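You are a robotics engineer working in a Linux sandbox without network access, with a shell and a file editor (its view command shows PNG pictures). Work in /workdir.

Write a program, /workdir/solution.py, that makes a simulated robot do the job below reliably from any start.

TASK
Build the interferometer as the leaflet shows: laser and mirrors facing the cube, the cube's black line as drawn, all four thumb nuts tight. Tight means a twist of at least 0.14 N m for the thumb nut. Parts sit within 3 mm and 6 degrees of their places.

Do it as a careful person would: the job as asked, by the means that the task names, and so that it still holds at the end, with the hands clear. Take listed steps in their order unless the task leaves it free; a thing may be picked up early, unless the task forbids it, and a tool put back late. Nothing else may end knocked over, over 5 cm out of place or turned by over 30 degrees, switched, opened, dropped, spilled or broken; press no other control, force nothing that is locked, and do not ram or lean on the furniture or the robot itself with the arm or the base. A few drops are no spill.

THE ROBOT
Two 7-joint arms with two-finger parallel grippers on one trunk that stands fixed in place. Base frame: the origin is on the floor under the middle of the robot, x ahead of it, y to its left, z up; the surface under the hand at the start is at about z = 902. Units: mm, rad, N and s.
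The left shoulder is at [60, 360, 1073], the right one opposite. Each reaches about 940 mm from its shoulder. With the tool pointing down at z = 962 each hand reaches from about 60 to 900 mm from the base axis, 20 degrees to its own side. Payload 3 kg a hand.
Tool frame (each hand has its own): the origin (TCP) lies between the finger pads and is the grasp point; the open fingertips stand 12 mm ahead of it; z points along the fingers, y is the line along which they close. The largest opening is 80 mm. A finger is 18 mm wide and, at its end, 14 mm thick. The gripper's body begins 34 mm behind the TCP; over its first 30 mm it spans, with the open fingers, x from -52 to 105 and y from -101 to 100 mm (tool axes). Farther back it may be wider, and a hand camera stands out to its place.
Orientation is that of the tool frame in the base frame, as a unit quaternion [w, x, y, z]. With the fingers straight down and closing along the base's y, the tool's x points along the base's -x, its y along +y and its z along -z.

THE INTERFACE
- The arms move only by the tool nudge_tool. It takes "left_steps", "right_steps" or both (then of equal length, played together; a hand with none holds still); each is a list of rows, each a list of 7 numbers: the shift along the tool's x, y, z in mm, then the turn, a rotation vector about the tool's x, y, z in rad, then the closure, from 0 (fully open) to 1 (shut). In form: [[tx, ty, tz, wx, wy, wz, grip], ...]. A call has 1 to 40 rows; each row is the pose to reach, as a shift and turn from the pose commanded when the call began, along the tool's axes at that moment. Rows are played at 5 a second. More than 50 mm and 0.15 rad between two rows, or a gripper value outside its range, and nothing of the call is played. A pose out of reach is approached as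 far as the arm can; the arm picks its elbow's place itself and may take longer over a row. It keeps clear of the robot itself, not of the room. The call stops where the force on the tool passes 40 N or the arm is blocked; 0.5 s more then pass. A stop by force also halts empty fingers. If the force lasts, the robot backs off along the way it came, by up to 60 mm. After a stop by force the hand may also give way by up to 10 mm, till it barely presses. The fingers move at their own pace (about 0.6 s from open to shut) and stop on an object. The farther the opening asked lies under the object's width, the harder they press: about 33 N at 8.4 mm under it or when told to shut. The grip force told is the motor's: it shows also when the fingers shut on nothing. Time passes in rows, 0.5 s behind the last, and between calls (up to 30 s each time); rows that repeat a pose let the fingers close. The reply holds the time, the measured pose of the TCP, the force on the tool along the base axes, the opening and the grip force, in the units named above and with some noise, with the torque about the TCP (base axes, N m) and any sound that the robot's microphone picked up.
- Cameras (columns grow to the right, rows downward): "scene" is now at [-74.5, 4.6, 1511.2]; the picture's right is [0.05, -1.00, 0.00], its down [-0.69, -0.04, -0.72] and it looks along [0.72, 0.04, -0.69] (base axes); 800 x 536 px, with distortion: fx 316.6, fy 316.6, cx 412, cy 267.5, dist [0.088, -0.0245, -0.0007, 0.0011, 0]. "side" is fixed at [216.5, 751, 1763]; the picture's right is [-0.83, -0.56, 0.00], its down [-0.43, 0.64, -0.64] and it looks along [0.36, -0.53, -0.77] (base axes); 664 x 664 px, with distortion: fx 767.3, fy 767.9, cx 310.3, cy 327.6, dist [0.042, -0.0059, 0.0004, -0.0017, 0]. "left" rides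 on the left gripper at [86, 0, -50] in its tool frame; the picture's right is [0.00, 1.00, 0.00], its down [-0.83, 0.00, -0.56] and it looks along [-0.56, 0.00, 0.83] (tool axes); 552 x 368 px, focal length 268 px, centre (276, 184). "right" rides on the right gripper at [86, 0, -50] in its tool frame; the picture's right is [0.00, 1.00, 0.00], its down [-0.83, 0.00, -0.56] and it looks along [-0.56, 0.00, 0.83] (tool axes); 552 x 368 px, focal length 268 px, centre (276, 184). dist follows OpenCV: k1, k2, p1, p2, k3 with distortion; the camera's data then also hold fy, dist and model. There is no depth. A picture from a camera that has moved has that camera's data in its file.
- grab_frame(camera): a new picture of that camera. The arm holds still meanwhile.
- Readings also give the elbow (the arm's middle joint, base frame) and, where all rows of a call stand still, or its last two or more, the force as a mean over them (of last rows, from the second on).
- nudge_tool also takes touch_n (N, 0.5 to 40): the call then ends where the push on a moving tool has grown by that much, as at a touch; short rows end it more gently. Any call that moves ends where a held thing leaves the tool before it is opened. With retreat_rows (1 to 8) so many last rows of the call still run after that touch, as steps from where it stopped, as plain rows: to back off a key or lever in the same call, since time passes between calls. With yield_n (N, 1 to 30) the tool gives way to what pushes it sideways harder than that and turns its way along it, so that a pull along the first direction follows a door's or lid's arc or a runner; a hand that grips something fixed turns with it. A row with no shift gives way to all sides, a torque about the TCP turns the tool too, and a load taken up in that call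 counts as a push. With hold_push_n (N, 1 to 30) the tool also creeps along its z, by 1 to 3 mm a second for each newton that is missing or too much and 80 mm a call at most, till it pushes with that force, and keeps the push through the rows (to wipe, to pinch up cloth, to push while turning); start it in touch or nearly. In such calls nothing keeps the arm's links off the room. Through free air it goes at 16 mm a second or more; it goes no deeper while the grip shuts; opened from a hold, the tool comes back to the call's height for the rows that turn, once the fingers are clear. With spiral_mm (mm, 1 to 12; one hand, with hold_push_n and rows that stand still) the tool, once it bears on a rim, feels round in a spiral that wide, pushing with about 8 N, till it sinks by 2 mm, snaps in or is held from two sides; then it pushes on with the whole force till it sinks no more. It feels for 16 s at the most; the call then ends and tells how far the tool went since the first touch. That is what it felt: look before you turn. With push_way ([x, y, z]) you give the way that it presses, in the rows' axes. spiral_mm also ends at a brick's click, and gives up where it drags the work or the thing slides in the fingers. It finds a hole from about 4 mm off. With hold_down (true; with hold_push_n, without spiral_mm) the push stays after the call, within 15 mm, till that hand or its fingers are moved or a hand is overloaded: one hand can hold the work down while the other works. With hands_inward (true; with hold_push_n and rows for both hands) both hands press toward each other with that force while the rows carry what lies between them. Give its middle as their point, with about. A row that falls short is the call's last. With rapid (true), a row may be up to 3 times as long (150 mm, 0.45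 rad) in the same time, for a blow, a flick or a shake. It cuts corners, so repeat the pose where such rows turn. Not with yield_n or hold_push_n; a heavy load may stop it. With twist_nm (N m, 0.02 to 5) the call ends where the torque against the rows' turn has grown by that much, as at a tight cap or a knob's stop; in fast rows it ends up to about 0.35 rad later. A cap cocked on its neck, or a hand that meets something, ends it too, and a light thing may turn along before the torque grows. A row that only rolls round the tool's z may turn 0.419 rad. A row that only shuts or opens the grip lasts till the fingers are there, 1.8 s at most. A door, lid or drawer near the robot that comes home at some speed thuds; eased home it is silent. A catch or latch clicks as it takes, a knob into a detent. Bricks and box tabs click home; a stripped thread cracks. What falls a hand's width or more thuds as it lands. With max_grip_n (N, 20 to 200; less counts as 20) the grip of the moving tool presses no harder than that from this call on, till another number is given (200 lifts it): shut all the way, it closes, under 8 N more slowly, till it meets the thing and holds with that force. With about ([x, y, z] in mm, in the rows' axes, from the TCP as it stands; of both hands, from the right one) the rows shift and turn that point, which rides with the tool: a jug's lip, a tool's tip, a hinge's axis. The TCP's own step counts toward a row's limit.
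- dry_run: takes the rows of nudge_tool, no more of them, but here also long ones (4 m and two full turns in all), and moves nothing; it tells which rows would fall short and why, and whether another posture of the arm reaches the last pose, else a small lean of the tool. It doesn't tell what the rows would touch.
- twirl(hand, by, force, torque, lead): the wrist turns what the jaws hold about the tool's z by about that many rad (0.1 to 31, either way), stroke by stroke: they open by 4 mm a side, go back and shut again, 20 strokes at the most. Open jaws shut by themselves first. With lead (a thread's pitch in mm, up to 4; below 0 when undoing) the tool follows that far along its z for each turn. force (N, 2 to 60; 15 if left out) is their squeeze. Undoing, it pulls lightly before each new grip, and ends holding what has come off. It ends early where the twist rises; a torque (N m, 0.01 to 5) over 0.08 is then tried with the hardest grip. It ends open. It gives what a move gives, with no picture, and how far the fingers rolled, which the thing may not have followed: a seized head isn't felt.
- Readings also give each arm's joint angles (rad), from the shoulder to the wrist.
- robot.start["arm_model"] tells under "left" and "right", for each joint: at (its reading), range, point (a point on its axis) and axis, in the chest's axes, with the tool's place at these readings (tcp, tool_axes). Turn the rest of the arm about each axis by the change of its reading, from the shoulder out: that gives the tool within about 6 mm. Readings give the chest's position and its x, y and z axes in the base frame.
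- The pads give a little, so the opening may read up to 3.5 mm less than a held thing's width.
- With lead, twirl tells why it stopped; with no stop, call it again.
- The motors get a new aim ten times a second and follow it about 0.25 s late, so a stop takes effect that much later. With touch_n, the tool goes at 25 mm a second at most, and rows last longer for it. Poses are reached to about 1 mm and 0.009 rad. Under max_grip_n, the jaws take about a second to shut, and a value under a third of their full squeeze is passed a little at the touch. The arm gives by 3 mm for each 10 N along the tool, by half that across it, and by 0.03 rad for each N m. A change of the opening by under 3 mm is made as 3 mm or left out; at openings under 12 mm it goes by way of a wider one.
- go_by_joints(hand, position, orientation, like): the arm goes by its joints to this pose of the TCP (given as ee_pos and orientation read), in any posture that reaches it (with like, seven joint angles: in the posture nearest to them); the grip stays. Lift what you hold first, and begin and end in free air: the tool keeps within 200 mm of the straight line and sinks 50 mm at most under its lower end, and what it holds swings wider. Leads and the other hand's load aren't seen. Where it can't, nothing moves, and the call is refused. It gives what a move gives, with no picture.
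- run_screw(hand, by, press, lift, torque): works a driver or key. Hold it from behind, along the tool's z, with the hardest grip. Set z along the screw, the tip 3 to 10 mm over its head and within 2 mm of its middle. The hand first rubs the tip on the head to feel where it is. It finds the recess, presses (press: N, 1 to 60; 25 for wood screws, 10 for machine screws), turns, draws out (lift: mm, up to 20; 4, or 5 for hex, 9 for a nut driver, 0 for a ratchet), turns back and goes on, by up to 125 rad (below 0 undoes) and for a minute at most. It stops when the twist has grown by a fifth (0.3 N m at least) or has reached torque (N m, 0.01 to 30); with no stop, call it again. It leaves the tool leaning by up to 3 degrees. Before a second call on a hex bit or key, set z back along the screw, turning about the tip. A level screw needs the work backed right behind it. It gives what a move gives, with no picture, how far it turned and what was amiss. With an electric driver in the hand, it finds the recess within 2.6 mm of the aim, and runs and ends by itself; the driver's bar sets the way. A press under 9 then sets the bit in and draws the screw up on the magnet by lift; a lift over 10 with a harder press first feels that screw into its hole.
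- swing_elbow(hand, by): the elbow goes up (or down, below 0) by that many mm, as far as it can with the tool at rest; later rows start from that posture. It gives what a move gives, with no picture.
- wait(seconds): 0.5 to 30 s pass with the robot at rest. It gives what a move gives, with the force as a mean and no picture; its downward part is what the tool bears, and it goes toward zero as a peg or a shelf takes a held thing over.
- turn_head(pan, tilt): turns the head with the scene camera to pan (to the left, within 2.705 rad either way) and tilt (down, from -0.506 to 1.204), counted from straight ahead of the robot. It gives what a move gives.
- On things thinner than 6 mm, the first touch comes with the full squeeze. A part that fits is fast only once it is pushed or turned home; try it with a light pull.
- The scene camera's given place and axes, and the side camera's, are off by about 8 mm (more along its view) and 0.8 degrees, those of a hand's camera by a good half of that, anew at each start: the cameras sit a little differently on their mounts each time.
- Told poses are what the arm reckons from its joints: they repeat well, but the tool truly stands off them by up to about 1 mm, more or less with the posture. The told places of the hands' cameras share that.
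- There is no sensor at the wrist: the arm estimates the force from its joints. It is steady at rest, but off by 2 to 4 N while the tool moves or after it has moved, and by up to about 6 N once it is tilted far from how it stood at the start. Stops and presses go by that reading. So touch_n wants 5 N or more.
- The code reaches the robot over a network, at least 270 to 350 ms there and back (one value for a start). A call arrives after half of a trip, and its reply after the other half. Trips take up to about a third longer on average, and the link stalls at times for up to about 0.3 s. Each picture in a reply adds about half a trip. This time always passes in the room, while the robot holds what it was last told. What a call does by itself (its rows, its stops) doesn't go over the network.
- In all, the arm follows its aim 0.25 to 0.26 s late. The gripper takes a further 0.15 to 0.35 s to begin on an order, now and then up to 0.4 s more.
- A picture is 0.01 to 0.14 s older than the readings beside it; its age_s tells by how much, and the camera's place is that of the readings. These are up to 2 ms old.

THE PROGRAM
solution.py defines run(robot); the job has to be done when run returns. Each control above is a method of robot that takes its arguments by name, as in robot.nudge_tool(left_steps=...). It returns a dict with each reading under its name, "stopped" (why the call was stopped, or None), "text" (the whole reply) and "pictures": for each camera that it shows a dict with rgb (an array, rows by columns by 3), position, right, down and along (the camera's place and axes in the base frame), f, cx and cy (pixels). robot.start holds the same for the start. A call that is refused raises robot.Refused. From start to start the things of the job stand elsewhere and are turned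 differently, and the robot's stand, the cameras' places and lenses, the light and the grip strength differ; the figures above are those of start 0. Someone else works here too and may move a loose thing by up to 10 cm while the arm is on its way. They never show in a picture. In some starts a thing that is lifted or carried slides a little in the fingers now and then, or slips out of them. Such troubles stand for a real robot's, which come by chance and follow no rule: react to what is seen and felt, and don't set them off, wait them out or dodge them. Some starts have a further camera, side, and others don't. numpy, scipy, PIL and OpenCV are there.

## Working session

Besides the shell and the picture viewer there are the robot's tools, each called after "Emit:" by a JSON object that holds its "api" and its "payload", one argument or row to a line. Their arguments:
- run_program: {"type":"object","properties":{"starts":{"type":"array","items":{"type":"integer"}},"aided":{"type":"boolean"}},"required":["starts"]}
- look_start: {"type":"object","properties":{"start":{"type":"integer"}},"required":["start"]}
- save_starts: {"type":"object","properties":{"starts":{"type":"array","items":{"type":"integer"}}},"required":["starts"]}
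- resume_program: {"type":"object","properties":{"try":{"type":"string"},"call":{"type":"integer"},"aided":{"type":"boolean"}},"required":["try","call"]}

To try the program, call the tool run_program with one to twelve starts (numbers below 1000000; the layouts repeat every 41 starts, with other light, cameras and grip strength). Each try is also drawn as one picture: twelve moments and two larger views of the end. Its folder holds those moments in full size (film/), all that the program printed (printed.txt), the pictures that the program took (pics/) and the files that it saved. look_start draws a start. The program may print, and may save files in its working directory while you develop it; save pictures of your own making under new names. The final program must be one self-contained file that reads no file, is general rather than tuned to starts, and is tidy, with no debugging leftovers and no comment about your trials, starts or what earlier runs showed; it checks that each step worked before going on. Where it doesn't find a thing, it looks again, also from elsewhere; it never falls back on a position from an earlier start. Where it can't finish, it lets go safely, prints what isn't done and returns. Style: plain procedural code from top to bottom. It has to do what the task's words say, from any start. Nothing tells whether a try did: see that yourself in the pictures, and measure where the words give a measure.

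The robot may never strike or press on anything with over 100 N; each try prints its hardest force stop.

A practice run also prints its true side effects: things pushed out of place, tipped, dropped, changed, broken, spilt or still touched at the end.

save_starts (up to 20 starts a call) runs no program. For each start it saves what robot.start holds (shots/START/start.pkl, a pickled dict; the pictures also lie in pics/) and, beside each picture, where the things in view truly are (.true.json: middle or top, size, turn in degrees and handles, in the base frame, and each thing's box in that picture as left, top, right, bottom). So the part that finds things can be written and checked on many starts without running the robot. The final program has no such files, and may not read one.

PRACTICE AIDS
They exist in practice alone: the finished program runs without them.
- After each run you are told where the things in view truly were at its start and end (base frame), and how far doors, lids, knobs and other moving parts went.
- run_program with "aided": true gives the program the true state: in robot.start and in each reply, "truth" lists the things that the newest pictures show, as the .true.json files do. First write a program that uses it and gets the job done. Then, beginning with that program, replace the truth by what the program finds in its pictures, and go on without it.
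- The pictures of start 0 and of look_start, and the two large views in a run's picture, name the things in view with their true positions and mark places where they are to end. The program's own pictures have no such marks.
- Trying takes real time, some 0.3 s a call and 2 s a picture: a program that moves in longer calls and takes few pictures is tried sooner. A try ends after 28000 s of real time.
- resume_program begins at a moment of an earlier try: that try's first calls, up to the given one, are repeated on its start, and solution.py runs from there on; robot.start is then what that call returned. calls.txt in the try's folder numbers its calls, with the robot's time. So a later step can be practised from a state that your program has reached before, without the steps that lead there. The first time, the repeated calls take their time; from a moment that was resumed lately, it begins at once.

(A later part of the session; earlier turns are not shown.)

```bash
cd /workdir; cat src/p7.py
```

```text
# Finding the plate and the parts

def fit_plate(hand, views, guesses, rise):
    """Fit the plate's place and the hand camera's seat together, starting from each of the guessed plate poses.

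    The best fit is kept if it is good. Returns the share of plate edges that it matches.
    """
    results = [fit([(PLATE, pose, pose, spread(20, rise, .004, .05))], views, (16, 12, 8, 5, 3, 2, 2),
                   wobble=ARM_WOBBLE / 2, mount=spread(7, 7, .008, .008)) for pose in guesses]
    best = max(results, key=lambda result: result['support'][0])
    note('plate', hand, best['support'][0], tw(best['poses'][0]), np.array(sorted(r['support'][0] for r in results)))  # DEV
    if best['support'][0] > .7:
        world['plate'] = best['poses'][0]
        world['mount'][hand] = world['mount'][hand] @ best['mount']
        for view in views:
            view['camera'] = view['tool'] @ world['mount'][hand]
    return best['support'][0]


def fit_leaflet(views):
    """Find the leaflet's place. Returns the share of its edges that match."""
    shifts = grid(np.arange(-24, 49, 3.), np.arange(-72, 73, 3.), [0]).reshape(-1, 3)
    poses = [world['plate'] @ BEHIND_PLATE @ upright(0, 0, 0, yaw) for yaw in np.arange(-.12, .121, .015)]
    scores = np.array([edge_scores(LEAFLET, pose @ LEAFLET_LEAN, shifts, views) for pose in poses])
    i, j = np.unravel_index(scores.argmax(), scores.shape)
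    pose = upright(*shifts[j]) @ poses[i]
    result = fit([(LEAFLET, pose @ LEAFLET_LEAN, pose, spread(4, .5, .001, .02))], views, (4, 3, 2))
    world['leaflet'] = result['poses'][0] @ inv(LEAFLET_LEAN)
    return result['support'][0]


def log_colour(rgb):
    logs = np.log(rgb.astype(np.float32) + 4)
    channels = [np.log(rgb.mean(-1) + 4), logs[..., 0] - logs[..., 1], logs[..., 1] - logs[..., 2]]
    return np.stack(channels, -1).astype(np.float32)


def table_brightness(view):
    """How bright the black table is in a picture, judged from whatever ground it shows."""
    if 'table' not in view:
        local = grid(np.arange(*WORK_AREA[:2], 9.), np.arange(*WORK_AREA[2:], 9.), [0]).reshape(-1, 3)
        local[:, 2] = ground_level(local[:, 0], local[:, 1])
        local = local[unhidden(view, carry(world['plate'], local))]
        pixel = project(view, carry(inv(view['camera']) @ world['plate'], local))
        grey = log_colour(sample(view['rgb'], pixel[None]))[0, :, 0] if len(local) else np.log([60.])
        view['table'] = np.median(grey - 1.2 * (local[:, 2] > TABLE_LEVEL)) if len(local) else grey[0]
    return view['table']


def has_colour(name, colours):
    """How well log colours (brightness counted from the table's) fit a named colour, from 0 to 1."""
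    low, high = np.array(COLOURS[name]).T
    return np.clip(.5 + np.minimum(colours - low, high - colours) / [.3, .06, .08], 0, 1).min(-1)


def colour_share(model, pose, views, others=()):
    """The share of the model's body that has its colour in the views."""
    points = grid(*np.linspace(model['corners'].min(0) + 1.5, model['corners'].max(0) - 1.5, 7).T).reshape(-1, 3)
    points = carry(pose, points[inside(model, points, -1.) & (points[:, 2] > model.get('coloured_above', 0))])
    shares = [[0.]]
    for view in views:
        pixel = project(view, carry(inv(view['camera']), points[unhidden(view, points, others)]))
        if len(pixel):
            colours = log_colour(sample(view['rgb'], pixel[None]))[0] - [table_brightness(view), 0, 0]
            shares.append(has_colour(model['colour'], colours))
    return np.concatenate(shares).mean()


def find_blobs(views, others=()):
    """Places where the ground looks covered by something unknown, the clearest first: (strength, place, colours)."""
    step = 3.
    local = grid(np.arange(*WORK_AREA[:2], step), np.arange(*WORK_AREA[2:], step), [0])[:, :, 0]
    local[..., 2] = level = ground_level(local[..., 0], local[..., 1])
    points = carry(world['plate'], local)
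    patch = np.ones((3, 3), np.uint8)
    plain = cv2.dilate(level, patch, iterations=2) == cv2.erode(level, patch, iterations=2)
    by_leaflet = carry(inv(world['leaflet']), points)
    plain &= ~within(np.add(LEAFLET_AREA, [-9, 25, -6, 6]), by_leaflet[..., 0], by_leaflet[..., 1])
    heat, weights, looks = np.zeros(level.shape), np.zeros(level.shape), []
    for view in views:
        shown = unhidden(view, points.reshape(-1, 3), others).reshape(level.shape)
        shown = cv2.erode(shown.astype(np.uint8), patch, iterations=2) > 0
        top = sample(cv2.GaussianBlur(view['rgb'], (0, 0), 1), project(view, carry(inv(view['camera']), points)))
        colours = log_colour(np.where(level[..., None] == MAT_LEVEL, top, cv2.medianBlur(top, 5)))
        unlike = np.zeros(level.shape)
        for ground in (TABLE_LEVEL, MAT_LEVEL, 0):
            region = shown & plain & (level == ground)
            if region.sum() < 100:
                continue
            usual = np.median(colours[region], 0)
            for tolerance in (.45, .25):
                trust = (region * np.exp(-(((colours - usual) / [tolerance, .06, .08]) ** 2).sum(2))).astype(np.float32)
                smooth = cv2.blur(np.dstack([colours * trust[..., None], trust]), (35, 35))
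                usual = (smooth[..., :3] + .01 * usual) / (smooth[..., 3:] + .01)
            unlike[region] = norm((colours - usual) / [.3 if ground == MAT_LEVEL else .45, .12, .16], axis=2)[region]
        sight = view['camera'][:3, 3] - points
        weight = shown * plain * np.exp(-(norm(sight, axis=2) / 400) ** 2) * (sight[..., 2] > .4 * norm(sight, axis=2))
        heat += weight * np.minimum(unlike, 1.5) ** 2
        weights += weight
        looks.append((weight, colours - [table_brightness(view), 0, 0]))
    heat = (weights > 0) * cv2.GaussianBlur(heat, (0, 0), 2) / (cv2.GaussianBlur(weights, (0, 0), 2) + .1)
    blobs = []
    for i, j in np.argwhere((heat == cv2.dilate(heat, np.ones((11, 11)))) & (heat > .3)):
        shares = {name: sum(weight[i, j] * has_colour(name, colours[i, j]) for weight, colours in looks) / weights[i, j]
                  for name in COLOURS}
        blobs.append((heat[i, j], points[i, j], shares))
    return sorted(blobs, key=lambda blob: -blob[0])


def edge_maps(view):
    """For eight directions, how clearly the picture has an edge across that direction near each pixel."""
    if 'edge maps' not in view:
        smooth = cv2.GaussianBlur(view['image'], (0, 0), .8)
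        dx, dy = cv2.Sobel(smooth, -1, 1, 0) / 8, cv2.Sobel(smooth, -1, 0, 1) / 8
        slopes = np.array([norm(dx * np.cos(a) + dy * np.sin(a), axis=2) for a in np.arange(8) * np.pi / 8], np.float32)
        clear = np.maximum(slopes - 1.5 * np.roll(slopes, 4, 0), 0)
        layers = [cv2.GaussianBlur(cv2.dilate(layer / (layer + 3), np.ones((3, 3))), (0, 0), 1) for layer in clear]
        view['edge maps'] = np.array([layer - .5 * cv2.blur(layer, (21, 21)) for layer in layers], np.float16)
    return view['edge maps']


def edge_scores(model, pose, shifts, views, others=()):
    """How well the model's edges meet edges in the views at each of the shifts from a pose."""
    total, count = np.zeros(len(shifts)), 20
    for view in views:
        rows = visible_edges(model, pose, view, others)
        rows = rows[::len(rows) // 80 + 1]
        to_camera = inv(view['camera'])
        normal = edge_pixels(rows, to_camera @ pose, view)[1]
        layer = np.round(np.arctan2(normal[:, 1], normal[:, 0]) * 8 / np.pi).astype(int) % 8
        pixel = project(view, carry(to_camera @ pose, rows[:, :3]) + (shifts @ to_camera[:3, :3].T)[:, None])
        column, row = [np.clip(pixel[..., k] + .5, 0, view['rgb'].shape[1 - k] - 1).astype(int) for k in (0, 1)]
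        total += edge_maps(view)[layer, row, column].sum(1, dtype=float)
        count += len(rows)
    return total / count


def rests(model):
    """The rotations in which a part can lie on flat ground, upright first."""
    if 'rests' not in model:
        hull, centre, downs = ConvexHull(model['corners']), centre_of_mass(model), [-UP]
        for *normal, offset in hull.equations:
            foot = centre - np.multiply(normal, np.dot(normal, centre) + offset)
            alike = [turn([0, 0, k * 2 * np.pi / model['turns']]) @ normal for k in range(model['turns'])]
            stable = (hull.equations[:, :3] @ foot + hull.equations[:, 3]).max() < 1e-6
            if stable and np.inner(alike, downs).max() < .98:
                downs.append(np.array(normal))
        model['rests'] = [turn(swing(down, -UP)) for down in downs]
    return model['rests']


def resting(model, rotation, place):
    """The pose of a turned model that stands on the ground with its middle over a place."""
    pose = frame(rotation, place - rotation @ model['middle'])
    local = carry(inv(world['plate']) @ pose, model['corners'])
    ground = ground_level(*carry(inv(world['plate']), place)[:2])
    return raised(pose, ground - local[:, 2].min())


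def loose_body(model, pose, slide=4., rise=1., tilt=.04):
    """A body for a fit that may slide, rise and tilt about the point under its middle."""
    middle = carry(pose, model['middle'])
    pivot = upright(middle[0], middle[1], carry(pose, model['corners'])[:, 2].min())
    return model, pose, pivot, spread(slide, rise, tilt, .15)


def nearest_views(views, place, count=4):
    corners = place + grid([-15, 15], [-15, 15], [15]).reshape(-1, 3)
    shown = [view for view in views if unhidden(view, corners).sum() > 2]
    return sorted(shown, key=lambda view: norm(view['camera'][:3, 3] - place))[:count]


def about_middle(model, rotation):
    return frame(rotation, model['middle'] - rotation @ model['middle'])


def tumble(model, tries, views, others):
    """Let the best of the tried poses breed tipped and shifted ones, for a part that leans on something."""
    dice, shifts = np.random.default_rng(0), grid(*[np.arange(-7.5, 8, 2.5)] * 3).reshape(-1, 3)
    for width in (.3, .3, .2, .12, .07):
        tries = sorted(tries, key=lambda item: -item[0])
        parents = []
        for _, pose in tries:
            if len(parents) >= 100 * width:
                break
            if all(norm((pose - other)[:3] * [1, 1, 1, .03]) > width for other in parents):
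                parents.append(pose)
        for pose in parents * 12:
            child = pose @ about_middle(model, turn(dice.normal(0, width, 3)))
            scores = edge_scores(model, child, shifts, views, others)
            tries.append((scores.max(), frame(EYE, shifts[scores.argmax()]) @ child))
    return tries


def search(model, place, views, rotations, others=(), leaning=False):
    """The best pose of a model that rests near a place in one of the rotations. Returns its score and the pose."""
    span = 9 + .8 * model['radius']
    lifts = [0, 9, 18, 27, 36][:5 if is_taken(place + 5 * UP[None], span) else 2] if leaning else [0]
    shifts = grid(*[np.arange(-span, span + 1, 3. + leaning)] * 2, lifts).reshape(-1, 3)
    shifts = shifts[norm(shifts[:, :2], axis=1) < span]
    tries = []
    for rotation in rotations:
        period = 2 * np.pi / (model.get('turns', 1) if abs(rotation[2, 2]) > .99 else 1)
        for yaw in np.arange(0, period, min(4.5 / model['radius'], .27)):
            pose = resting(model, turn([0, 0, yaw]) @ rotation, place)
            scores = edge_scores(model, pose, shifts, views, others)
            offset = shifts[scores.argmax()]
            pose = frame(EYE, offset) @ pose if leaning else resting(model, pose[:3, :3], place + offset)
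            tries.append((scores.max(), pose))
    if leaning:
        tries = tumble(model, tries, views, others)
    best = (0., None)
    for _, pose in sorted(tries, key=lambda item: -item[0])[:3 + len(rotations)]:
        if leaning:
            result = fit([loose_body(model, pose, 4., 4., .15)], views, (9, 7, 5, 3, 2, 2), others)
        else:
            result = fit([loose_body(model, pose)], views, (4, 3, 2), others)
        pose, in_sight = result['poses'][0], min(2 * result['seen'][0] / len(model['edges']), 1)
        score = result['support'][0] * in_sight
        if 'colour' in model:
            score *= min(.4 + colour_share(model, pose, views, others), 1) * is_possible(model, pose)
        if score > best[0]:
            best = (score, pose)
    return best


def mark_evidence(model, pose, view, others):
    """How much a view speaks for (above 0) or against a part's marks and rims being where this pose has them."""
    rows = visible_edges(model, pose, view, others)
    rows = rows[rows[:, 12] == FLAT]
    if not len(rows):
        return 0.
    pixel, normal = edge_pixels(rows, inv(view['camera']) @ pose, view)
    offset, strength = match_edges(view, pixel, normal, rows[:, 12] == LINE, 2)
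    return (strength ** 2 / (strength ** 2 + 36) * (abs(offset) < 1.2) - .35).sum()


def right_way_round(model, pose, views, others, trust=0.):
    """Of the poses that give a part the same outline, the one whose marks and rims the views bear out best."""
    options = []
    for rotation in Rotation.create_group('O').as_matrix() if model.get('marked') else [EYE]:
        flip = about_middle(model, rotation)
        if norm(carry(flip, model['corners'])[:, None] - model['corners'], axis=2).min(1).max() < 1.5:
            evidence = sum(mark_evidence(model, pose @ flip, view, others) for view in views)
            options.append((evidence + .1 * (pose @ flip)[2, 2] + trust * np.allclose(rotation, EYE), pose @ flip))
    if len(options) > 1: note('  ways', trust, np.array(sorted(o[0] for o in options)).round()[-4:], [round(o[0]) for o in options if np.allclose(o[1], pose)], model['colour'])  # DEV
    return max(options, key=lambda option: option[0])[1]


def find_rack(blobs, views):
    """Look at the red and blue blobs for the rack with the cells that haven't been taken from it."""
    cells = [thing for thing in world['things'] if thing['in rack']]
    tops = [(cell['slot'] - 4.5, cell['slot'] + 4.5, -20, 20, 20, 58) for cell in cells]
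    filled, options = make_model([RACK_BOX] + tops, spacing=3.), []
    for place in [place for _, place, shares in blobs if cells and shares['red'] + shares['blue'] > .1][:5]:
        near = nearest_views(views, place)
        score, pose = search(filled, place, near, [EYE], surroundings())
        for rack in (pose, pose @ upright(0, 0, 0, np.pi)) if score > .5 else ():
            poses = [rack @ upright(cell['slot'], 0, RACK_FLOOR) for cell in cells]
            shares = [colour_share(cell['model'], at, near, [(RACK, rack)]) for cell, at in zip(cells, poses)]
            options.append((score + np.mean(shares), rack, poses, shares))
    score, rack, poses, shares = max(options, key=lambda option: option[0], default=(0, None, [], [0]))
    note('rack', score, np.array(shares))  # DEV
    if max(shares) > .35:
        world['rack'] = rack
        for cell, at, share in zip(cells, poses, shares):
            cell.update({'pose': at} if share > .2 else {'in rack': False})


def placed(number):
    """The thing that has been put into the place of a step, if any."""
    return next((thing for thing in world['things'] if thing['step'] == number), None)


def missing(kind):
    return [thing for thing in world['things'] if thing['kind'] == kind and thing['pose'] is None]


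def is_taken(points, margin):
    """Whether a known thing stands on a good part of the points."""
    return any(inside(model, carry(inv(pose), points), margin).mean() > .15 for model, pose in solids())


def is_possible(model, pose):
    """Whether a part at this pose is on the bench, and not in the ground, behind the leaflet or in another thing."""
    points = carry(pose, filling(model)[::7])
    x, y, z = carry(inv(world['plate']), points).T
    on_bench = within(np.add(WORK_AREA, [-30, 30, -30, 30]), x, y).all() and -5 < (z - ground_level(x, y)).min() < 70
    behind = within((3, 999, *LEAFLET_AREA[2:]), *carry(inv(world['leaflet'] @ LEAFLET_LEAN), points).T[:2])
    return bool(on_bench and behind.mean() < .1 and not is_taken(points, 0.))


def accept(guess):
    """Give the guessed pose to a missing thing of its kind, if it can be there."""
    model, pose = MODELS[guess['kind']], guess['pose']
    if missing(guess['kind']) and is_possible(model, pose):
        pose = right_way_round(model, pose, guess['views'], surroundings())
        note('  found', guess['kind'], guess['score'], tw(inv(world['plate']) @ pose))  # DEV
        keep('found', guess['views'][0], [(model, pose)])  # DEV
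        missing(guess['kind'])[0].update({'pose': pose, 'in rack': False})


def forget(thing, place):
    """Give up a thing's pose. With a cell in the rack, the rack and the other cells in it are given up too."""
    lost = [thing]
    if thing['in rack']:
        world['rack'], lost = None, [other for other in world['things'] if other['in rack']]
    for other in lost:
        other.update(pose=None, held=None, step=None, sought=False)
        other['last place'] = np.r_[place[:2], world['plate'][2, 3]]


def review(views, place):
    """Forget the loose things near a place if views that ought to show them well show nothing of them."""
    for thing in world['things']:
        model, pose = thing['model'], thing['pose']
        if pose is not None and thing['step'] is None and norm(pose[:3, 3] - place) < 150:
            near = nearest_views(views, carry(pose, model['middle']) + 20 * UP)
            result = fit([loose_body(model, pose, 2.)], near, (3, 2), surroundings(thing))
            note('  review', model.get('colour'), result['support'][0], result['seen'][0])  # DEV
            if result['seen'][0] > 100 and result['support'][0] < .35:
                forget(thing, pose[:3, 3])


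def search_seats(thing, views):
    """Look whether a lost thing has come to rest in its slot of the rack, or in or on a place that is meant for it."""
    model, guesses = thing['model'], []
    seats = [(world['plate'] @ place, depth, False) for number, (kind, place, depth, _) in enumerate(STEPS)
             if kind == thing['kind'] and placed(number) is None]
    if thing['slot'] is not None and world['rack'] is not None:
        seats.append((world['rack'] @ upright(thing['slot'], 0, RACK_FLOOR), 16, True))
    for seat, depth, in_rack in seats:
        if views and norm((seat[:3, 3] - thing['last place'])[:2]) < 70 and not is_taken(carry(seat, [[0, 0, 40]]), 0.):
            base = (RACK, world['rack']) if in_rack else (PLATE, world['plate'])
            others = [other for other in solids() if other[0] is not base[0]]
            cameras = fit([(*base, base[1], FIXED)], views, (4, 3, 2), others, 2 * ARM_WOBBLE)['cameras']
            aligned = [dict(view, camera=camera) for view, camera in zip(views, cameras)]
            for height, tilt in itertools.product(np.arange(0, depth + 1, 4), (.02, .15)):
                body = loose_body(model, raised(seat, height), 2., 3., tilt)
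                result = fit([body], aligned, (6, 4, 3, 2), surroundings(), STEADY)
                pose = result['poses'][0]
                score = result['support'][0] * min(.4 + colour_share(model, pose, aligned, surroundings()), 1)
                guesses.append((score - .3 * tilt, pose, aligned, in_rack))
    score, pose, aligned, in_rack = max(guesses, key=lambda guess: guess[0], default=(0, None, None, None))
    if guesses: note('  at seat', score, in_rack, tw(inv(world['plate']) @ pose))  # DEV
    if score > .62:
        thing.update({'pose': right_way_round(model, pose, aligned, surroundings()), 'in rack': in_rack})


def examine(blobs, views, manner):
    """Find missing things that are standing, lying or leaning at the blobs. Returns the doubtful guesses."""
    if world['rack'] is None:
        find_rack(blobs, views)
    doubtful = []
    for blob in blobs:
        strength, place, shares = blob
        near, guesses = nearest_views(views, place), []
        coloured = max(shares[name] for name in ('red', 'blue', 'orange', 'brass', 'green')) > .5
        for kind, model in MODELS.items():
            likely = shares[model['colour']] > .15 or (model['colour'] in ('white', 'slate') and not coloured)
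            if likely and missing(kind) and (manner == 'leaning' or not is_taken(place + 5 * UP[None], 3.)):
                rotations = [EYE] if manner == 'standing' else rests(model)
                score, pose = search(model, place, near, rotations, surroundings(), manner == 'leaning')
                if score:
                    score += min(.15 * (strength - 1.5), .05)
                    guesses.append(dict(score=score, kind=kind, pose=pose, views=near, blob=blob))
        best = max(guesses, key=lambda guess: guess['score'], default=None)
        if best and best['score'] > (.68 if manner == 'lying' else .64):
            accept(best)
        else:
            doubtful += guesses
    return sorted(doubtful, key=lambda guess: -guess['score'])


def identify(views, place, reach):
    """Search the views round a place for lost things, which may lie any way up. Returns the doubtful guesses."""
    blobs = sorted(find_blobs(views, surroundings()), key=lambda blob: norm(blob[1] - place) / reach - blob[0])[:12]
    doubtful = examine(blobs, views, 'lying')
    promise = [max([guess['score'] for guess in doubtful if guess['blob'] is blob], default=0) + .1 * blob[0]
               for blob in blobs]
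    blobs = [blobs[k] for k in np.argsort(promise)[:-4:-1] if blobs[k][0] > .8]
    return doubtful + examine(blobs + [(1.3, place, dict.fromkeys(COLOURS, 1.))], views, 'leaning')
```

```bash
cd /workdir; grep -n "found\|TROUBLE\|SLID\|^[0-9]* [a-z]" runs/043_start111/log.txt | cut -c1-200 | head -90; ls runs/043_start111 | head -100; cat src/p2.py
```

```text
7:  found prism table 0.82 [-68.4 272.5 -11.   -0.3  -0.7 156.9]
8:  found cell mount 0.85 [-169.5  134.8  -13.6    0.4   -0.1  124.4]
9:  found lens holder 0.87 [126.9 376.5 -11.8  -0.3  -0.5  19.1]
11:  found laser head 0.93 [-174.9  270.9  -12.8   -0.5   -2.4  144.7]
12:  found clamp bridge 0.92 [125.9 286.7 -10.8   0.1  -0.5  31.4]
13:  found cell mount 0.84 [-193.3    5.9  -13.5    0.4    0.1  124.5]
14:  found thumb nut 0.85 [ 255.  -276.4  -12.8   -0.1   -3.6    0.1]
15:  found viewing screen 0.88 [-189.6  376.9  -12.5    0.3   -0.4   99.4]
16:  found thumb nut 0.88 [ -48.2 -216.7  -10.8    0.    -1.3   -3.9]
18:  found splitter cube 0.9 [ -62.   544.   -11.9    0.9    0.8 -102.4]
19:  found laser riser 0.89 [ 41.8 414.8 -11.3  -0.1  -0.6  50.8]
20:  found thumb nut 0.79 [-182.3 -442.5  -12.4   -0.6    0.2    1.7]
22:  found thumb nut 0.7 [ 129.4 -161.4  -13.     1.9   -0.2   -0.3]
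23:0 cell mount left True 0.73 48.0 [-28.75   0.    22.75] tilts [0. 0.]  
37:1 cell mount left True 1.06 18.0 [-28.7   14.67  46.  ] tilts [0. 0.]  
51:2 thumb nut right True 1.55 22.0 [-4.15  0.   21.77] tilts [23. 22.]  
71:3 thumb nut right True 0.6 22.0 [-3.  0. 18.] tilts [1. 0.]  
91:4 mirror cell right True 1.12 9.0 [ 0.   -9.78 48.9 ] tilts [15. 15.]  
107:5 mirror cell right True 0.42 9.0 [ 0.  0. 43.] tilts [0. 0.]  
122:6 prism table left False 2.23 54.0 [-0.   0.  16.5] tilts [1. 0.]  
133:6 prism table right True 2.0 33.0 [  0.   -26.83  18.38] tilts [37. 37.]  
148:7 splitter cube left True 0.48 25.4 [-0.    0.   21.05] tilts [1. 0.]  
164:8 laser riser left True 0.86 59.0 [34.  0. 16.] tilts [1. 0.]  
178:9 laser head left True 0.87 28.0 [-20.39   0.    22.97] tilts [8. 7.]  
193:10 clamp bridge left True 0.35 62.0 [-0.   0.  27.4] tilts [1. 0.]  
207:11 thumb nut right False 1.64 22.0 [-5.46  0.   21.77] tilts [25. 22.]  
218:11 thumb nut left True 0.59 22.0 [-3.  0. 18.] tilts [2. 0.]  
238:TROUBLE (12,): no thumb nut can be taken 730 [ 24.1 148.6 143.4] [-135.7 -376.6  319.5]
240:  found thumb nut 0.87 [ 129.4 -155.7  -12.3   16.2   -4.8   38.1]
241:TROUBLE (12,): no thumb nut can be taken 743 [-129.5  315.9  320.2] [  66.3 -191.   240.8]
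243:  found thumb nut 0.92 [ 129.3 -156.   -11.9   14.5    8.1  -50.3]
244:12 thumb nut right False 0.7 24.57 [ 6.81  0.33 21.88] tilts [12. 16.]  0.12
255:12 thumb nut left True 0.82 22.0 [-2.29  0.   21.97] tilts [6. 7.]  
275:13 lens holder left True 0.69 48.0 [ 0.39  0.   39.14] tilts [7. 8.]  
289:14 lens cell right True 0.83 9.0 [ 0.   -9.39 44.21] tilts [7. 7.]  
304:15 viewing screen left True 0.41 4.0 [-0.    0.   39.75] tilts [0. 0.]  
calls.txt
film
film.png
h0097_take.pkl
h0100_check.pkl
h0102_check.pkl
h0114_left.pkl
h0122_take.pkl
h0126_check.pkl
h0128_check.pkl
h0144_left.pkl
h0153_take.pkl
h0159_check.pkl
h0161_check.pkl
h0173_left.pkl
h0263_take.pkl
h0266_check.pkl
h0268_check.pkl
h0279_left.pkl
h0379_take.pkl
h0388_check.pkl
h0390_check.pkl
h0399_left.pkl
h0407_take.pkl
h0411_check.pkl
h0413_check.pkl
h0426_left.pkl
h0444_take.pkl
h0452_down.pkl
h0462_take.pkl
h0465_check.pkl
h0467_check.pkl
h0481_left.pkl
h0491_take.pkl
h0496_check.pkl
h0498_check.pkl
h0510_left.pkl
h0518_take.pkl
h0522_check.pkl
h0524_check.pkl
h0532_left.pkl
h0540_take.pkl
h0544_check.pkl
h0546_check.pkl
h0553_left.pkl
h0561_take.pkl
h0565_check.pkl
h0567_check.pkl
h0582_left.pkl
h0607_take.pkl
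h0616_down.pkl
h0634_take.pkl
h0638_check.pkl
h0640_check.pkl
h0647_left.pkl
h0758_take.pkl
h0768_down.pkl
h0777_take.pkl
h0781_check.pkl
h0783_check.pkl
h0791_left.pkl
h0864_take.pkl
h0869_check.pkl
h0871_check.pkl
h0880_left.pkl
h0890_take.pkl
h0895_check.pkl
h0897_check.pkl
h0909_left.pkl
h0919_take.pkl
h0923_check.pkl
h0925_check.pkl
h0933_left.pkl
h0945_end0.pkl
h0945_end1.pkl
h0945_end2.pkl
h0945_end3.pkl
h0945_end4.pkl
k001_found.jpg
k002_found.jpg
k003_found.jpg
k004_found.jpg
k005_found.jpg
k006_found.jpg
k007_found.jpg
k008_found.jpg
k009_found.jpg
k010_found.jpg
k011_found.jpg
k012_found.jpg
k013_found.jpg
k014_fit.jpg
k015_fit.jpg
k016_held.jpg
k017_above.jpg
k018_fit.jpg
k019_fit.jpg
k020_fit.jpg
k021_held.jpg
k022_above.jpg
# The kit. Each part's origin is the middle of its underside. 'turns' is its symmetry about z. A 'marked' part has
# faces that differ only in their marks. 'meets' is where a part first meets its seat, and 'thread' how far a nut
# is screwed down. A grip is a closing axis and the box that can be pinched along it.

def through(places, top, radius=3.5):
    """Both rims of upright holes through a part."""
    return [(2, place, radius, level, side) for place in places for level, side in ((0, -1), (top, 1))]


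def make_cell(colour, turns, optic_sides):
    body = (-4.5, 4.5, -20, 20, 0, 54)
    return make_model([body], holes=[(0, (0, 20), 13.5, 4.5 * side, side) for side in optic_sides],
                      fewest=18, colour=colour, turns=turns, marked=True,
                      grips=[(0, body[:4] + (38, 54)), (0, body[:4] + (0, 4)), (1, body)])


CUBE = (-12.7, 12.7, -12.7, 12.7, 0, 25.4)
TRIANGLE = [(14, -8.3, 28), (14, 8.3, 28), (28.4, 0, 28)]
MODELS = {
    'cell mount': make_model(
        [(-37.5, 37.4, -19.8, 19.8, 0, 10), (-37.5, -20, -23.8, 23.8, 10, 19.7), (-23.9, -20, -20.6, 20.6, 19.7, 45)]
        + mirrored((-37.5, -20, 20.6, 23.8, 19.7, 45), [1]) + mirrored((-37.5, -34, 15.4, 20.6, 19.7, 45), [1]),
        [(0, (-13.9, 37), 4.8, -20, -11), (0, (13.8, 25), 4.8, -20, -11)], through([(-4.4, 0), (23.6, 0)], 10),
        colour='black', turns=1, meets=(23.6, 0, 0),
        grips=[(1, (-37.5, -20, -24, 24, 10, 45)), (1, (-5, 37, -20, 20, 0, 10)), (0, (-37.7, -19.7, -24, 24, 10, 45)),
               (2, (-5, 37, -20, 20, 0, 10))]),
    'lens holder': make_model(
        [(-11.8, 11.8, -23.85, 23.85, 0, 20)] + mirrored((-8.85, 8.85, 20.6, 23.85, 20, 45), [1])
        + mirrored((5.1, 8.85, 15.3, 20.6, 20, 45), [0, 1]), holes=through([(0, -14), (0, 14)], 20),
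        colour='black', turns=2,
        grips=[(1, (-9, 9, -24, 24, 0, 45)), (0, (-12, 12, -24, 24, 0, 20)), (0, (-9, 9, -24, 24, 30, 45))]),
    'prism table': make_model(
        [(-16.4, 16.4, -27, 27, 0, 27.3)] + mirrored((13.5, 16.3, -16.3, 16.3, 27.3, 32), [0])
        + mirrored((-13.5, 13.5, 13.5, 16.3, 27.3, 32), [1]), holes=through([(0, -21), (0, 21)], 27.3),
        colour='brass', turns=2, grips=[(0, (-16.5, 16.5, -27, 27, 0, 32)), (1, (-16.5, 16.5, -27, 27, 0, 27))]),
    'splitter cube': make_model(
        [CUBE],
        marks=[((-11 + side, -11 - side, 25.4), (11 + side, 11 - side, 25.4), UP, FLAT) for side in (-1.05, 1.05)],
        colour='white', turns=2, marked=True, grips=[(axis, CUBE) for axis in range(3)]),
    'viewing screen': make_model(
        [(-40, 40, -12, 12, 0, 11.5), (-26, 26, -2, 2, 11.5, 68)], holes=through([(-32.5, 0), (32.5, 0)], 11.5),
        colour='white', coloured_above=12, turns=2,
        grips=[(1, (-26, 26, -2, 2, 25, 68)), (0, (-26, 26, -2, 2, 20, 68)), (1, (-40, 40, -12, 12, 0, 11.5))]),
    'laser riser': make_model(
        [(-35.9, 35.9, -29.5, 29.5, 0, 26.1)] + mirrored((33, 35.9, -17.5, 17.5, 26.1, 31), [0])
        + mirrored((14.3, 33, 14.75, 17.5, 26.1, 31), [0, 1]), holes=through([(0, -23.5), (0, 23.5)], 26.1),
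        colour='slate', turns=2, grips=[(1, (-36, 36, -29.5, 29.5, 0, 26)), (0, (-36, 36, -29.5, 29.5, 0, 26))]),
    'laser head': make_model(
        [(-31.8, 31.8, -13.7, 13.7, 0, 28)], [(0, (0, 14), 6.8, 31.8, 39.5)],
        marks=[(TRIANGLE[k - 1], TRIANGLE[k], UP, FLAT) for k in range(3)], colour='green', turns=1, marked=True,
        grips=[(1, (-32, 32, -14, 14, 0, 28)), (2, (-32, 32, -14, 14, 0, 28)), (0, (-31.8, 39.5, -6, 6, 8, 20))]),
    'clamp bridge': make_model(
        [(-8.8, 8.8, -30.9, 30.9, 28.5, 36)] + mirrored((-8.8, 8.8, 15.8, 30.9, 0, 28.5), [1]),
        holes=through([(0, -23.5), (0, 23.5)], 36), colour='orange', turns=2,
        grips=[(1, (-9, 9, -31, 31, 0, 36)), (0, (-9, 9, -31, 31, 0, 36))]),
    'thumb nut': make_model(
        rods=[(2, (0, 0), 6.5, 0, 9), (2, (0, 0), 10.6, 9, 21)], holes=through([(0, 0)], 21, 3), spacing=1.5,
        colour='brass', turns=24, thread=6, grips=[(1, (-5, 5, -11, 11, 9, 21))]),
    'mirror cell': make_cell('red', 1, [-1]),
    'lens cell': make_cell('blue', 2, [-1, 1]),
}
RACK_BOX, RACK_FLOOR = (-80, 80, -30, 30, 0, 20), 4
RACK_SLOTS = {'lens cell': [-55], 'mirror cell': [0, 55]}
RACK = make_model([RACK_BOX], spacing=4.)

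# Colours as ranges of log(brightness / table's brightness), log(red / green) and log(green / blue).
COLOURS = {
    'red': [(-9, 9), (.62, 9), (-.2, .42)],
    'orange': [(-9, 9), (.42, .85), (.45, 9)],
    'brass': [(-9, 9), (.05, .4), (.4, 9)],
    'green': [(-9, 9), (-9, -.3), (.1, 9)],
    'blue': [(-9, 9), (-9, -.15), (-9, -.22)],
    'black': [(-9, 0), (-.25, .3), (-.25, .35)],
    'slate': [(.2, 1.6), (-.2, -.01), (-.15, .08)],
    'white': [(.4, 9), (-.3, .15), (-.1, .28)],
}

# The bench in the plate's frame, whose origin is the red cross on its top face.
PLATE_AREA = (-100, 150, -150, 200)
MAT_AREAS = [(-125, 175, 220, 475), (-125, 175, -425, -170)]
WORK_AREA = (-380, 425, -531, 582)
POSTS, POST_RADIUS = [(-378, 610), (-378, -560)], 17
FURNITURE = [((-999, 999, 593, 999), 30), ((-999, 999, -999, -543), 30), ((440, 999, 360, 560), 200)] + [
    ((x - POST_RADIUS, x + POST_RADIUS, y - POST_RADIUS, y + POST_RADIUS), 999) for x, y in POSTS]
TABLE_LEVEL, MAT_LEVEL = -12., -10.
PINS = [(21, 0), (-21, 0), (14, 65), (-14, 65), (-73, 32.5), (-73, -32.5), (99.4, 0), (0, -99.4)]
STUDS = [((127.4, 0), 25), ((0, -127.4), 25), ((23.5, 147), 78), ((-23.5, 147), 78)]
PLATE_CORNERS = [(-99.5, -149.5, 0), (149.7, -149.5, 0), (149.7, 199.7, 0), (-99.5, 199.7, 0)]
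PLATE = make_model(
    rods=[(2, pin, 3, 0, 8) for pin in PINS] + [(2, stud, 2.8, 0, top) for stud, top in STUDS], spacing=4.,
    marks=[(PLATE_CORNERS[k - 1], PLATE_CORNERS[k], turn([0, 0, k * np.pi / 2]) @ [1, 0, .2], FLAT) for k in range(4)]
    + [((-70, 0, 0), (73, 0, 0), UP, LINE), ((0, -73, 0), (0, 105, 0), UP, LINE)])
PLATE['edges'] = PLATE['edges'][PLATE['edges'][:, 12] != CONVEX]
PLATE['pieces'] = [piece + 2 * UP for piece in PLATE['pieces']]  # pins and studs end in tapered tips
PLATE_BODY = make_model([PLATE_AREA + (TABLE_LEVEL, -.5)], spacing=100.)

# The leaflet leans back from its lower edge and stands on a sheet. It is looked for behind the plate.
LEAFLET_AREA = (-1, 205, -213, 213)
LEAFLET_LEAN = frame(turn([0, .525, 0]))
LEAFLET = make_model([(.5, 3, -210, 210, 0, 300)], spacing=6.)
LEAFLET['edges'] = LEAFLET['edges'][LEAFLET['edges'][:, 0] == .5]
BEHIND_PLATE = upright(184, 25, TABLE_LEVEL)

# The leaflet's steps: the part, its place, how far it is lowered from its first touch, and the step that it sits in.
QUARTER = np.pi / 2
STEPS = [
    ('cell mount', upright(103.8, 0, 0), 27, None),
    ('cell mount', upright(0, -103.8, 0, -QUARTER), 27, None),
    ('thumb nut', upright(127.4, 0, 10), 17, None),
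    ('thumb nut', upright(0, -127.4, 10), 17, None),
    ('mirror cell', upright(74.9, 0, 20), 25, 0),
    ('mirror cell', upright(0, -74.9, 20, -QUARTER), 25, 1),
    ('prism table', upright(0, 0, 0, QUARTER), 10, None),
    ('splitter cube', upright(0, 0, 27.3, QUARTER), 5, 6),
    ('laser riser', upright(0, 147, 0, QUARTER), 80, None),
    ('laser head', upright(0, 147, 26.1, -QUARTER), 5, 8),
    ('clamp bridge', upright(0, 147, 26.1, QUARTER), 54, None),
    ('thumb nut', upright(23.5, 147, 62.1), 18, None),
    ('thumb nut', upright(-23.5, 147, 62.1), 18, None),
    ('lens holder', upright(0, 65, 0, QUARTER), 10, None),
    ('lens cell', upright(0, 65, 20, QUARTER), 25, 13),
    ('viewing screen', upright(-73, 0, 0, QUARTER), 10, None),
]
```

```bash
cd /workdir; sed -n 1,24p runs/043_start111/log.txt | cut -c1-200; ls runs/043_start111 | tail -n +100 | tr '\n' ' '; cat runs/043_start111/printed.txt | head -40; cat src/dev_tools.py
```

```text
scene 0.84
plate left 0.95 [635.1 113.3 912.4   0.1   0.    0.1] [0.95 0.95 0.95 0.95 0.95 0.95 0.95 0.95 0.95 0.95 0.95 0.95 0.95]
plate right 0.96 [634.7 112.3 913.    0.    0.    0.1] [0.96 0.96 0.96 0.96 0.96 0.96 0.96 0.96 0.96 0.96 0.96 0.96 0.96]
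plate left 0.95 [635.1 113.3 912.7   0.1   0.    0.2] [0.95]
plate right 0.96 [634.7 112.3 912.7   0.    0.    0. ] [0.96]
rack 1.56 [0.73 0.69 0.81]
  found prism table 0.82 [-68.4 272.5 -11.   -0.3  -0.7 156.9]
  found cell mount 0.85 [-169.5  134.8  -13.6    0.4   -0.1  124.4]
  found lens holder 0.87 [126.9 376.5 -11.8  -0.3  -0.5  19.1]
  ways 0.0 [-18.  -0.   7.  52.] [52] green
  found laser head 0.93 [-174.9  270.9  -12.8   -0.5   -2.4  144.7]
  found clamp bridge 0.92 [125.9 286.7 -10.8   0.1  -0.5  31.4]
  found cell mount 0.84 [-193.3    5.9  -13.5    0.4    0.1  124.5]
  found thumb nut 0.85 [ 255.  -276.4  -12.8   -0.1   -3.6    0.1]
  found viewing screen 0.88 [-189.6  376.9  -12.5    0.3   -0.4   99.4]
  found thumb nut 0.88 [ -48.2 -216.7  -10.8    0.    -1.3   -3.9]
  ways 0.0 [ 7.  7. 56. 56.] [56] white
  found splitter cube 0.9 [ -62.   544.   -11.9    0.9    0.8 -102.4]
  found laser riser 0.89 [ 41.8 414.8 -11.3  -0.1  -0.6  50.8]
  found thumb nut 0.79 [-182.3 -442.5  -12.4   -0.6    0.2    1.7]
  review blue 0.64 427.0
  found thumb nut 0.7 [ 129.4 -161.4  -13.     1.9   -0.2   -0.3]
0 cell mount left True 0.73 48.0 [-28.75   0.    22.75] tilts [0. 0.]  
  fit 14 0.75 366.0 [-1.  -1.   0.   0.   0.7  0.3]
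k022_above.jpg k023_fit.jpg k024_fit.jpg k025_fit.jpg k026_held.jpg k027_above.jpg k028_fit.jpg k029_above.jpg k030_fit.jpg k031_fit.jpg k032_fit.jpg k033_held.jpg k034_above.jpg k035_fit.jpg k036_above.jpg k037_fit.jpg k038_fit.jpg k039_fit.jpg k040_held.jpg k041_above.jpg k042_fit.jpg k043_fit.jpg k044_fit.jpg k045_held.jpg k046_above.jpg k047_fit.jpg k048_fit.jpg k049_fit.jpg k050_held.jpg k051_fit.jpg k052_fit.jpg k053_fit.jpg k054_held.jpg k055_above.jpg k056_fit.jpg k057_fit.jpg k058_fit.jpg k059_held.jpg k060_above.jpg k061_fit.jpg k062_fit.jpg k063_fit.jpg k064_held.jpg k065_above.jpg k066_fit.jpg k067_fit.jpg k068_fit.jpg k069_held.jpg k070_above.jpg k071_fit.jpg k072_fit.jpg k073_fit.jpg k074_held.jpg k075_above.jpg k076_fit.jpg k077_fit.jpg k078_fit.jpg k079_held.jpg k080_fit.jpg k081_fit.jpg k082_fit.jpg k083_held.jpg k084_above.jpg k085_fit.jpg k086_above.jpg k087_fit.jpg k088_found.jpg k089_found.jpg k090_fit.jpg k091_fit.jpg k092_held.jpg k093_fit.jpg k094_fit.jpg k095_fit.jpg k096_held.jpg k097_above.jpg k098_fit.jpg k099_above.jpg k100_fit.jpg k101_fit.jpg k102_fit.jpg k103_held.jpg k104_above.jpg k105_fit.jpg k106_fit.jpg k107_fit.jpg k108_held.jpg k109_above.jpg k110_fit.jpg k111_fit.jpg k112_fit.jpg k113_held.jpg k114_above.jpg k115_fit.jpg k116_fit.jpg k117_fit.jpg k118_fit.jpg k119_fit.jpg k120_fit.jpg k121_fit.jpg k122_fit.jpg k123_fit.jpg k124_fit.jpg k125_fit.jpg k126_fit.jpg k127_fit.jpg k128_fit.jpg k129_fit.jpg k130_fit.jpg k131_fit.jpg log.txt pics printed.txt solution.py w0067_0.pkl w0114_1.pkl w0144_2.pkl w0173_2.pkl w0252_3.pkl w0279_3.pkl w0359_4.pkl w0399_5.pkl w0426_6.pkl w0452_6.pkl w0481_7.pkl w0510_8.pkl w0532_9.pkl w0553_10.pkl w0582_11.pkl w0616_11.pkl w0647_11.pkl w0730_12.pkl w0743_12.pkl w0768_12.pkl w0791_12.pkl w0856_13.pkl w0880_14.pkl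 w0909_15.pkl Trouble: no thumb nut can be taken.
Trouble: no thumb nut can be taken.
The interferometer is built.
np.set_printoptions(precision=2, suppress=True, linewidth=200)
def note(*a):
    with open('log.txt', 'a') as f:
        print(*[round(float(x), 2) if isinstance(x, (float, np.floating)) else x for x in a], file=f)
def tw(pose):
    return (frame_to_twist(pose) * [1, 1, 1, 57.3, 57.3, 57.3]).round(1)
def keep(tag, view, items=()):
    im = cv2.resize((255 * (view['rgb'][..., ::-1] / 255.) ** .7).astype(np.uint8), None, fx=2, fy=2, interpolation=cv2.INTER_CUBIC)
    for m, X in items:
        rows = visible_edges(m, X, view, [(a, b) for a, b in items if b is not X])
        for q in (project(view, carry(inv(view['camera']) @ X, rows[:, :3])) + .5) * 2 - .5:
            im[int(round(q[1])), int(round(q[0]))] = (0, 255, 0)
    world['n'] = world.get('n', 0) + 1
    cv2.imwrite(f"k{world['n']:03d}_{tag}.jpg", im, [cv2.IMWRITE_JPEG_QUALITY, 93])
import pickle
def save_world(tag):
    w = {k: v for k, v in world.items() if k not in ('robot', 'things', 'reading', 'carrying', 'last')}
    w['things'] = [{k: v for k, v in t.items() if k != 'model'} for t in world['things']]
    pickle.dump(w, open(f"w{world.get('calls', 0):04d}_{tag}.pkl", 'wb'))
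def load_world(robot, path):
    w = pickle.load(open(path, 'rb'))
    for t in w['things']: t['model'] = MODELS[t['kind']]
    world.update(w, robot=robot, reading=dict(robot.start), carrying=None)

STRESS, SEED = 0., 0
def stress(hand, rows):
    if world['carrying'] and world.get('drop in') is not None:
        if world['drop in'] < len(rows):
            k, world['drop in'] = world['drop in'], None
            thing = world['carrying']['thing']; thing['drops'] = thing.get('drops', 0) + 1
            rows = rows[:k + 1]; rows.append(rows[-1][:6] + [max(0., 1 - (opening(hand) + 8) / 80)])
            note('  DROP', thing['kind'], k)
        else:
            world['drop in'] -= len(rows)
    return rows

VERIFY = False
def verify_nut(hand, start, stud, length, rises):
    def truth():
        t = command('grab_frame', camera=hand)['truth']
        t = t['things'] if isinstance(t, dict) else t
        t = min([t for t in t if 'nut' in str(t)], key=lambda t: norm(np.array(t['centre']) - stud))
        return t['yaw']
    out = [truth()]
    grip = world['reading'][hand + '_grasp_force']
    for k in range(8):
        stroke(hand, start, stud, length); out.append(truth())
    note('VERIFY', rises, length, np.degrees(np.arccos(-start[2, 2])), grip, out)

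def dump_hold(tag, view, thing):
    w = {k: v for k, v in world.items() if k in ('plate', 'leaflet', 'rack', 'mount', 'arms')}
    w['things'] = [{k: v for k, v in t.items() if k != 'model'} for t in world['things']]
    d = dict(tag=tag, world=w, index=[t is thing for t in world['things']].index(True), rgb=view['rgb'], tool=view['tool'], hand=view['hand'],
             opening=opening(view['hand']), truth=world['last'].get('truth'))
    pickle.dump(d, open(f"h{world.get('calls', 0):04d}_{tag}.pkl", 'wb'))
WIDE, NOSCREW = (), False
```

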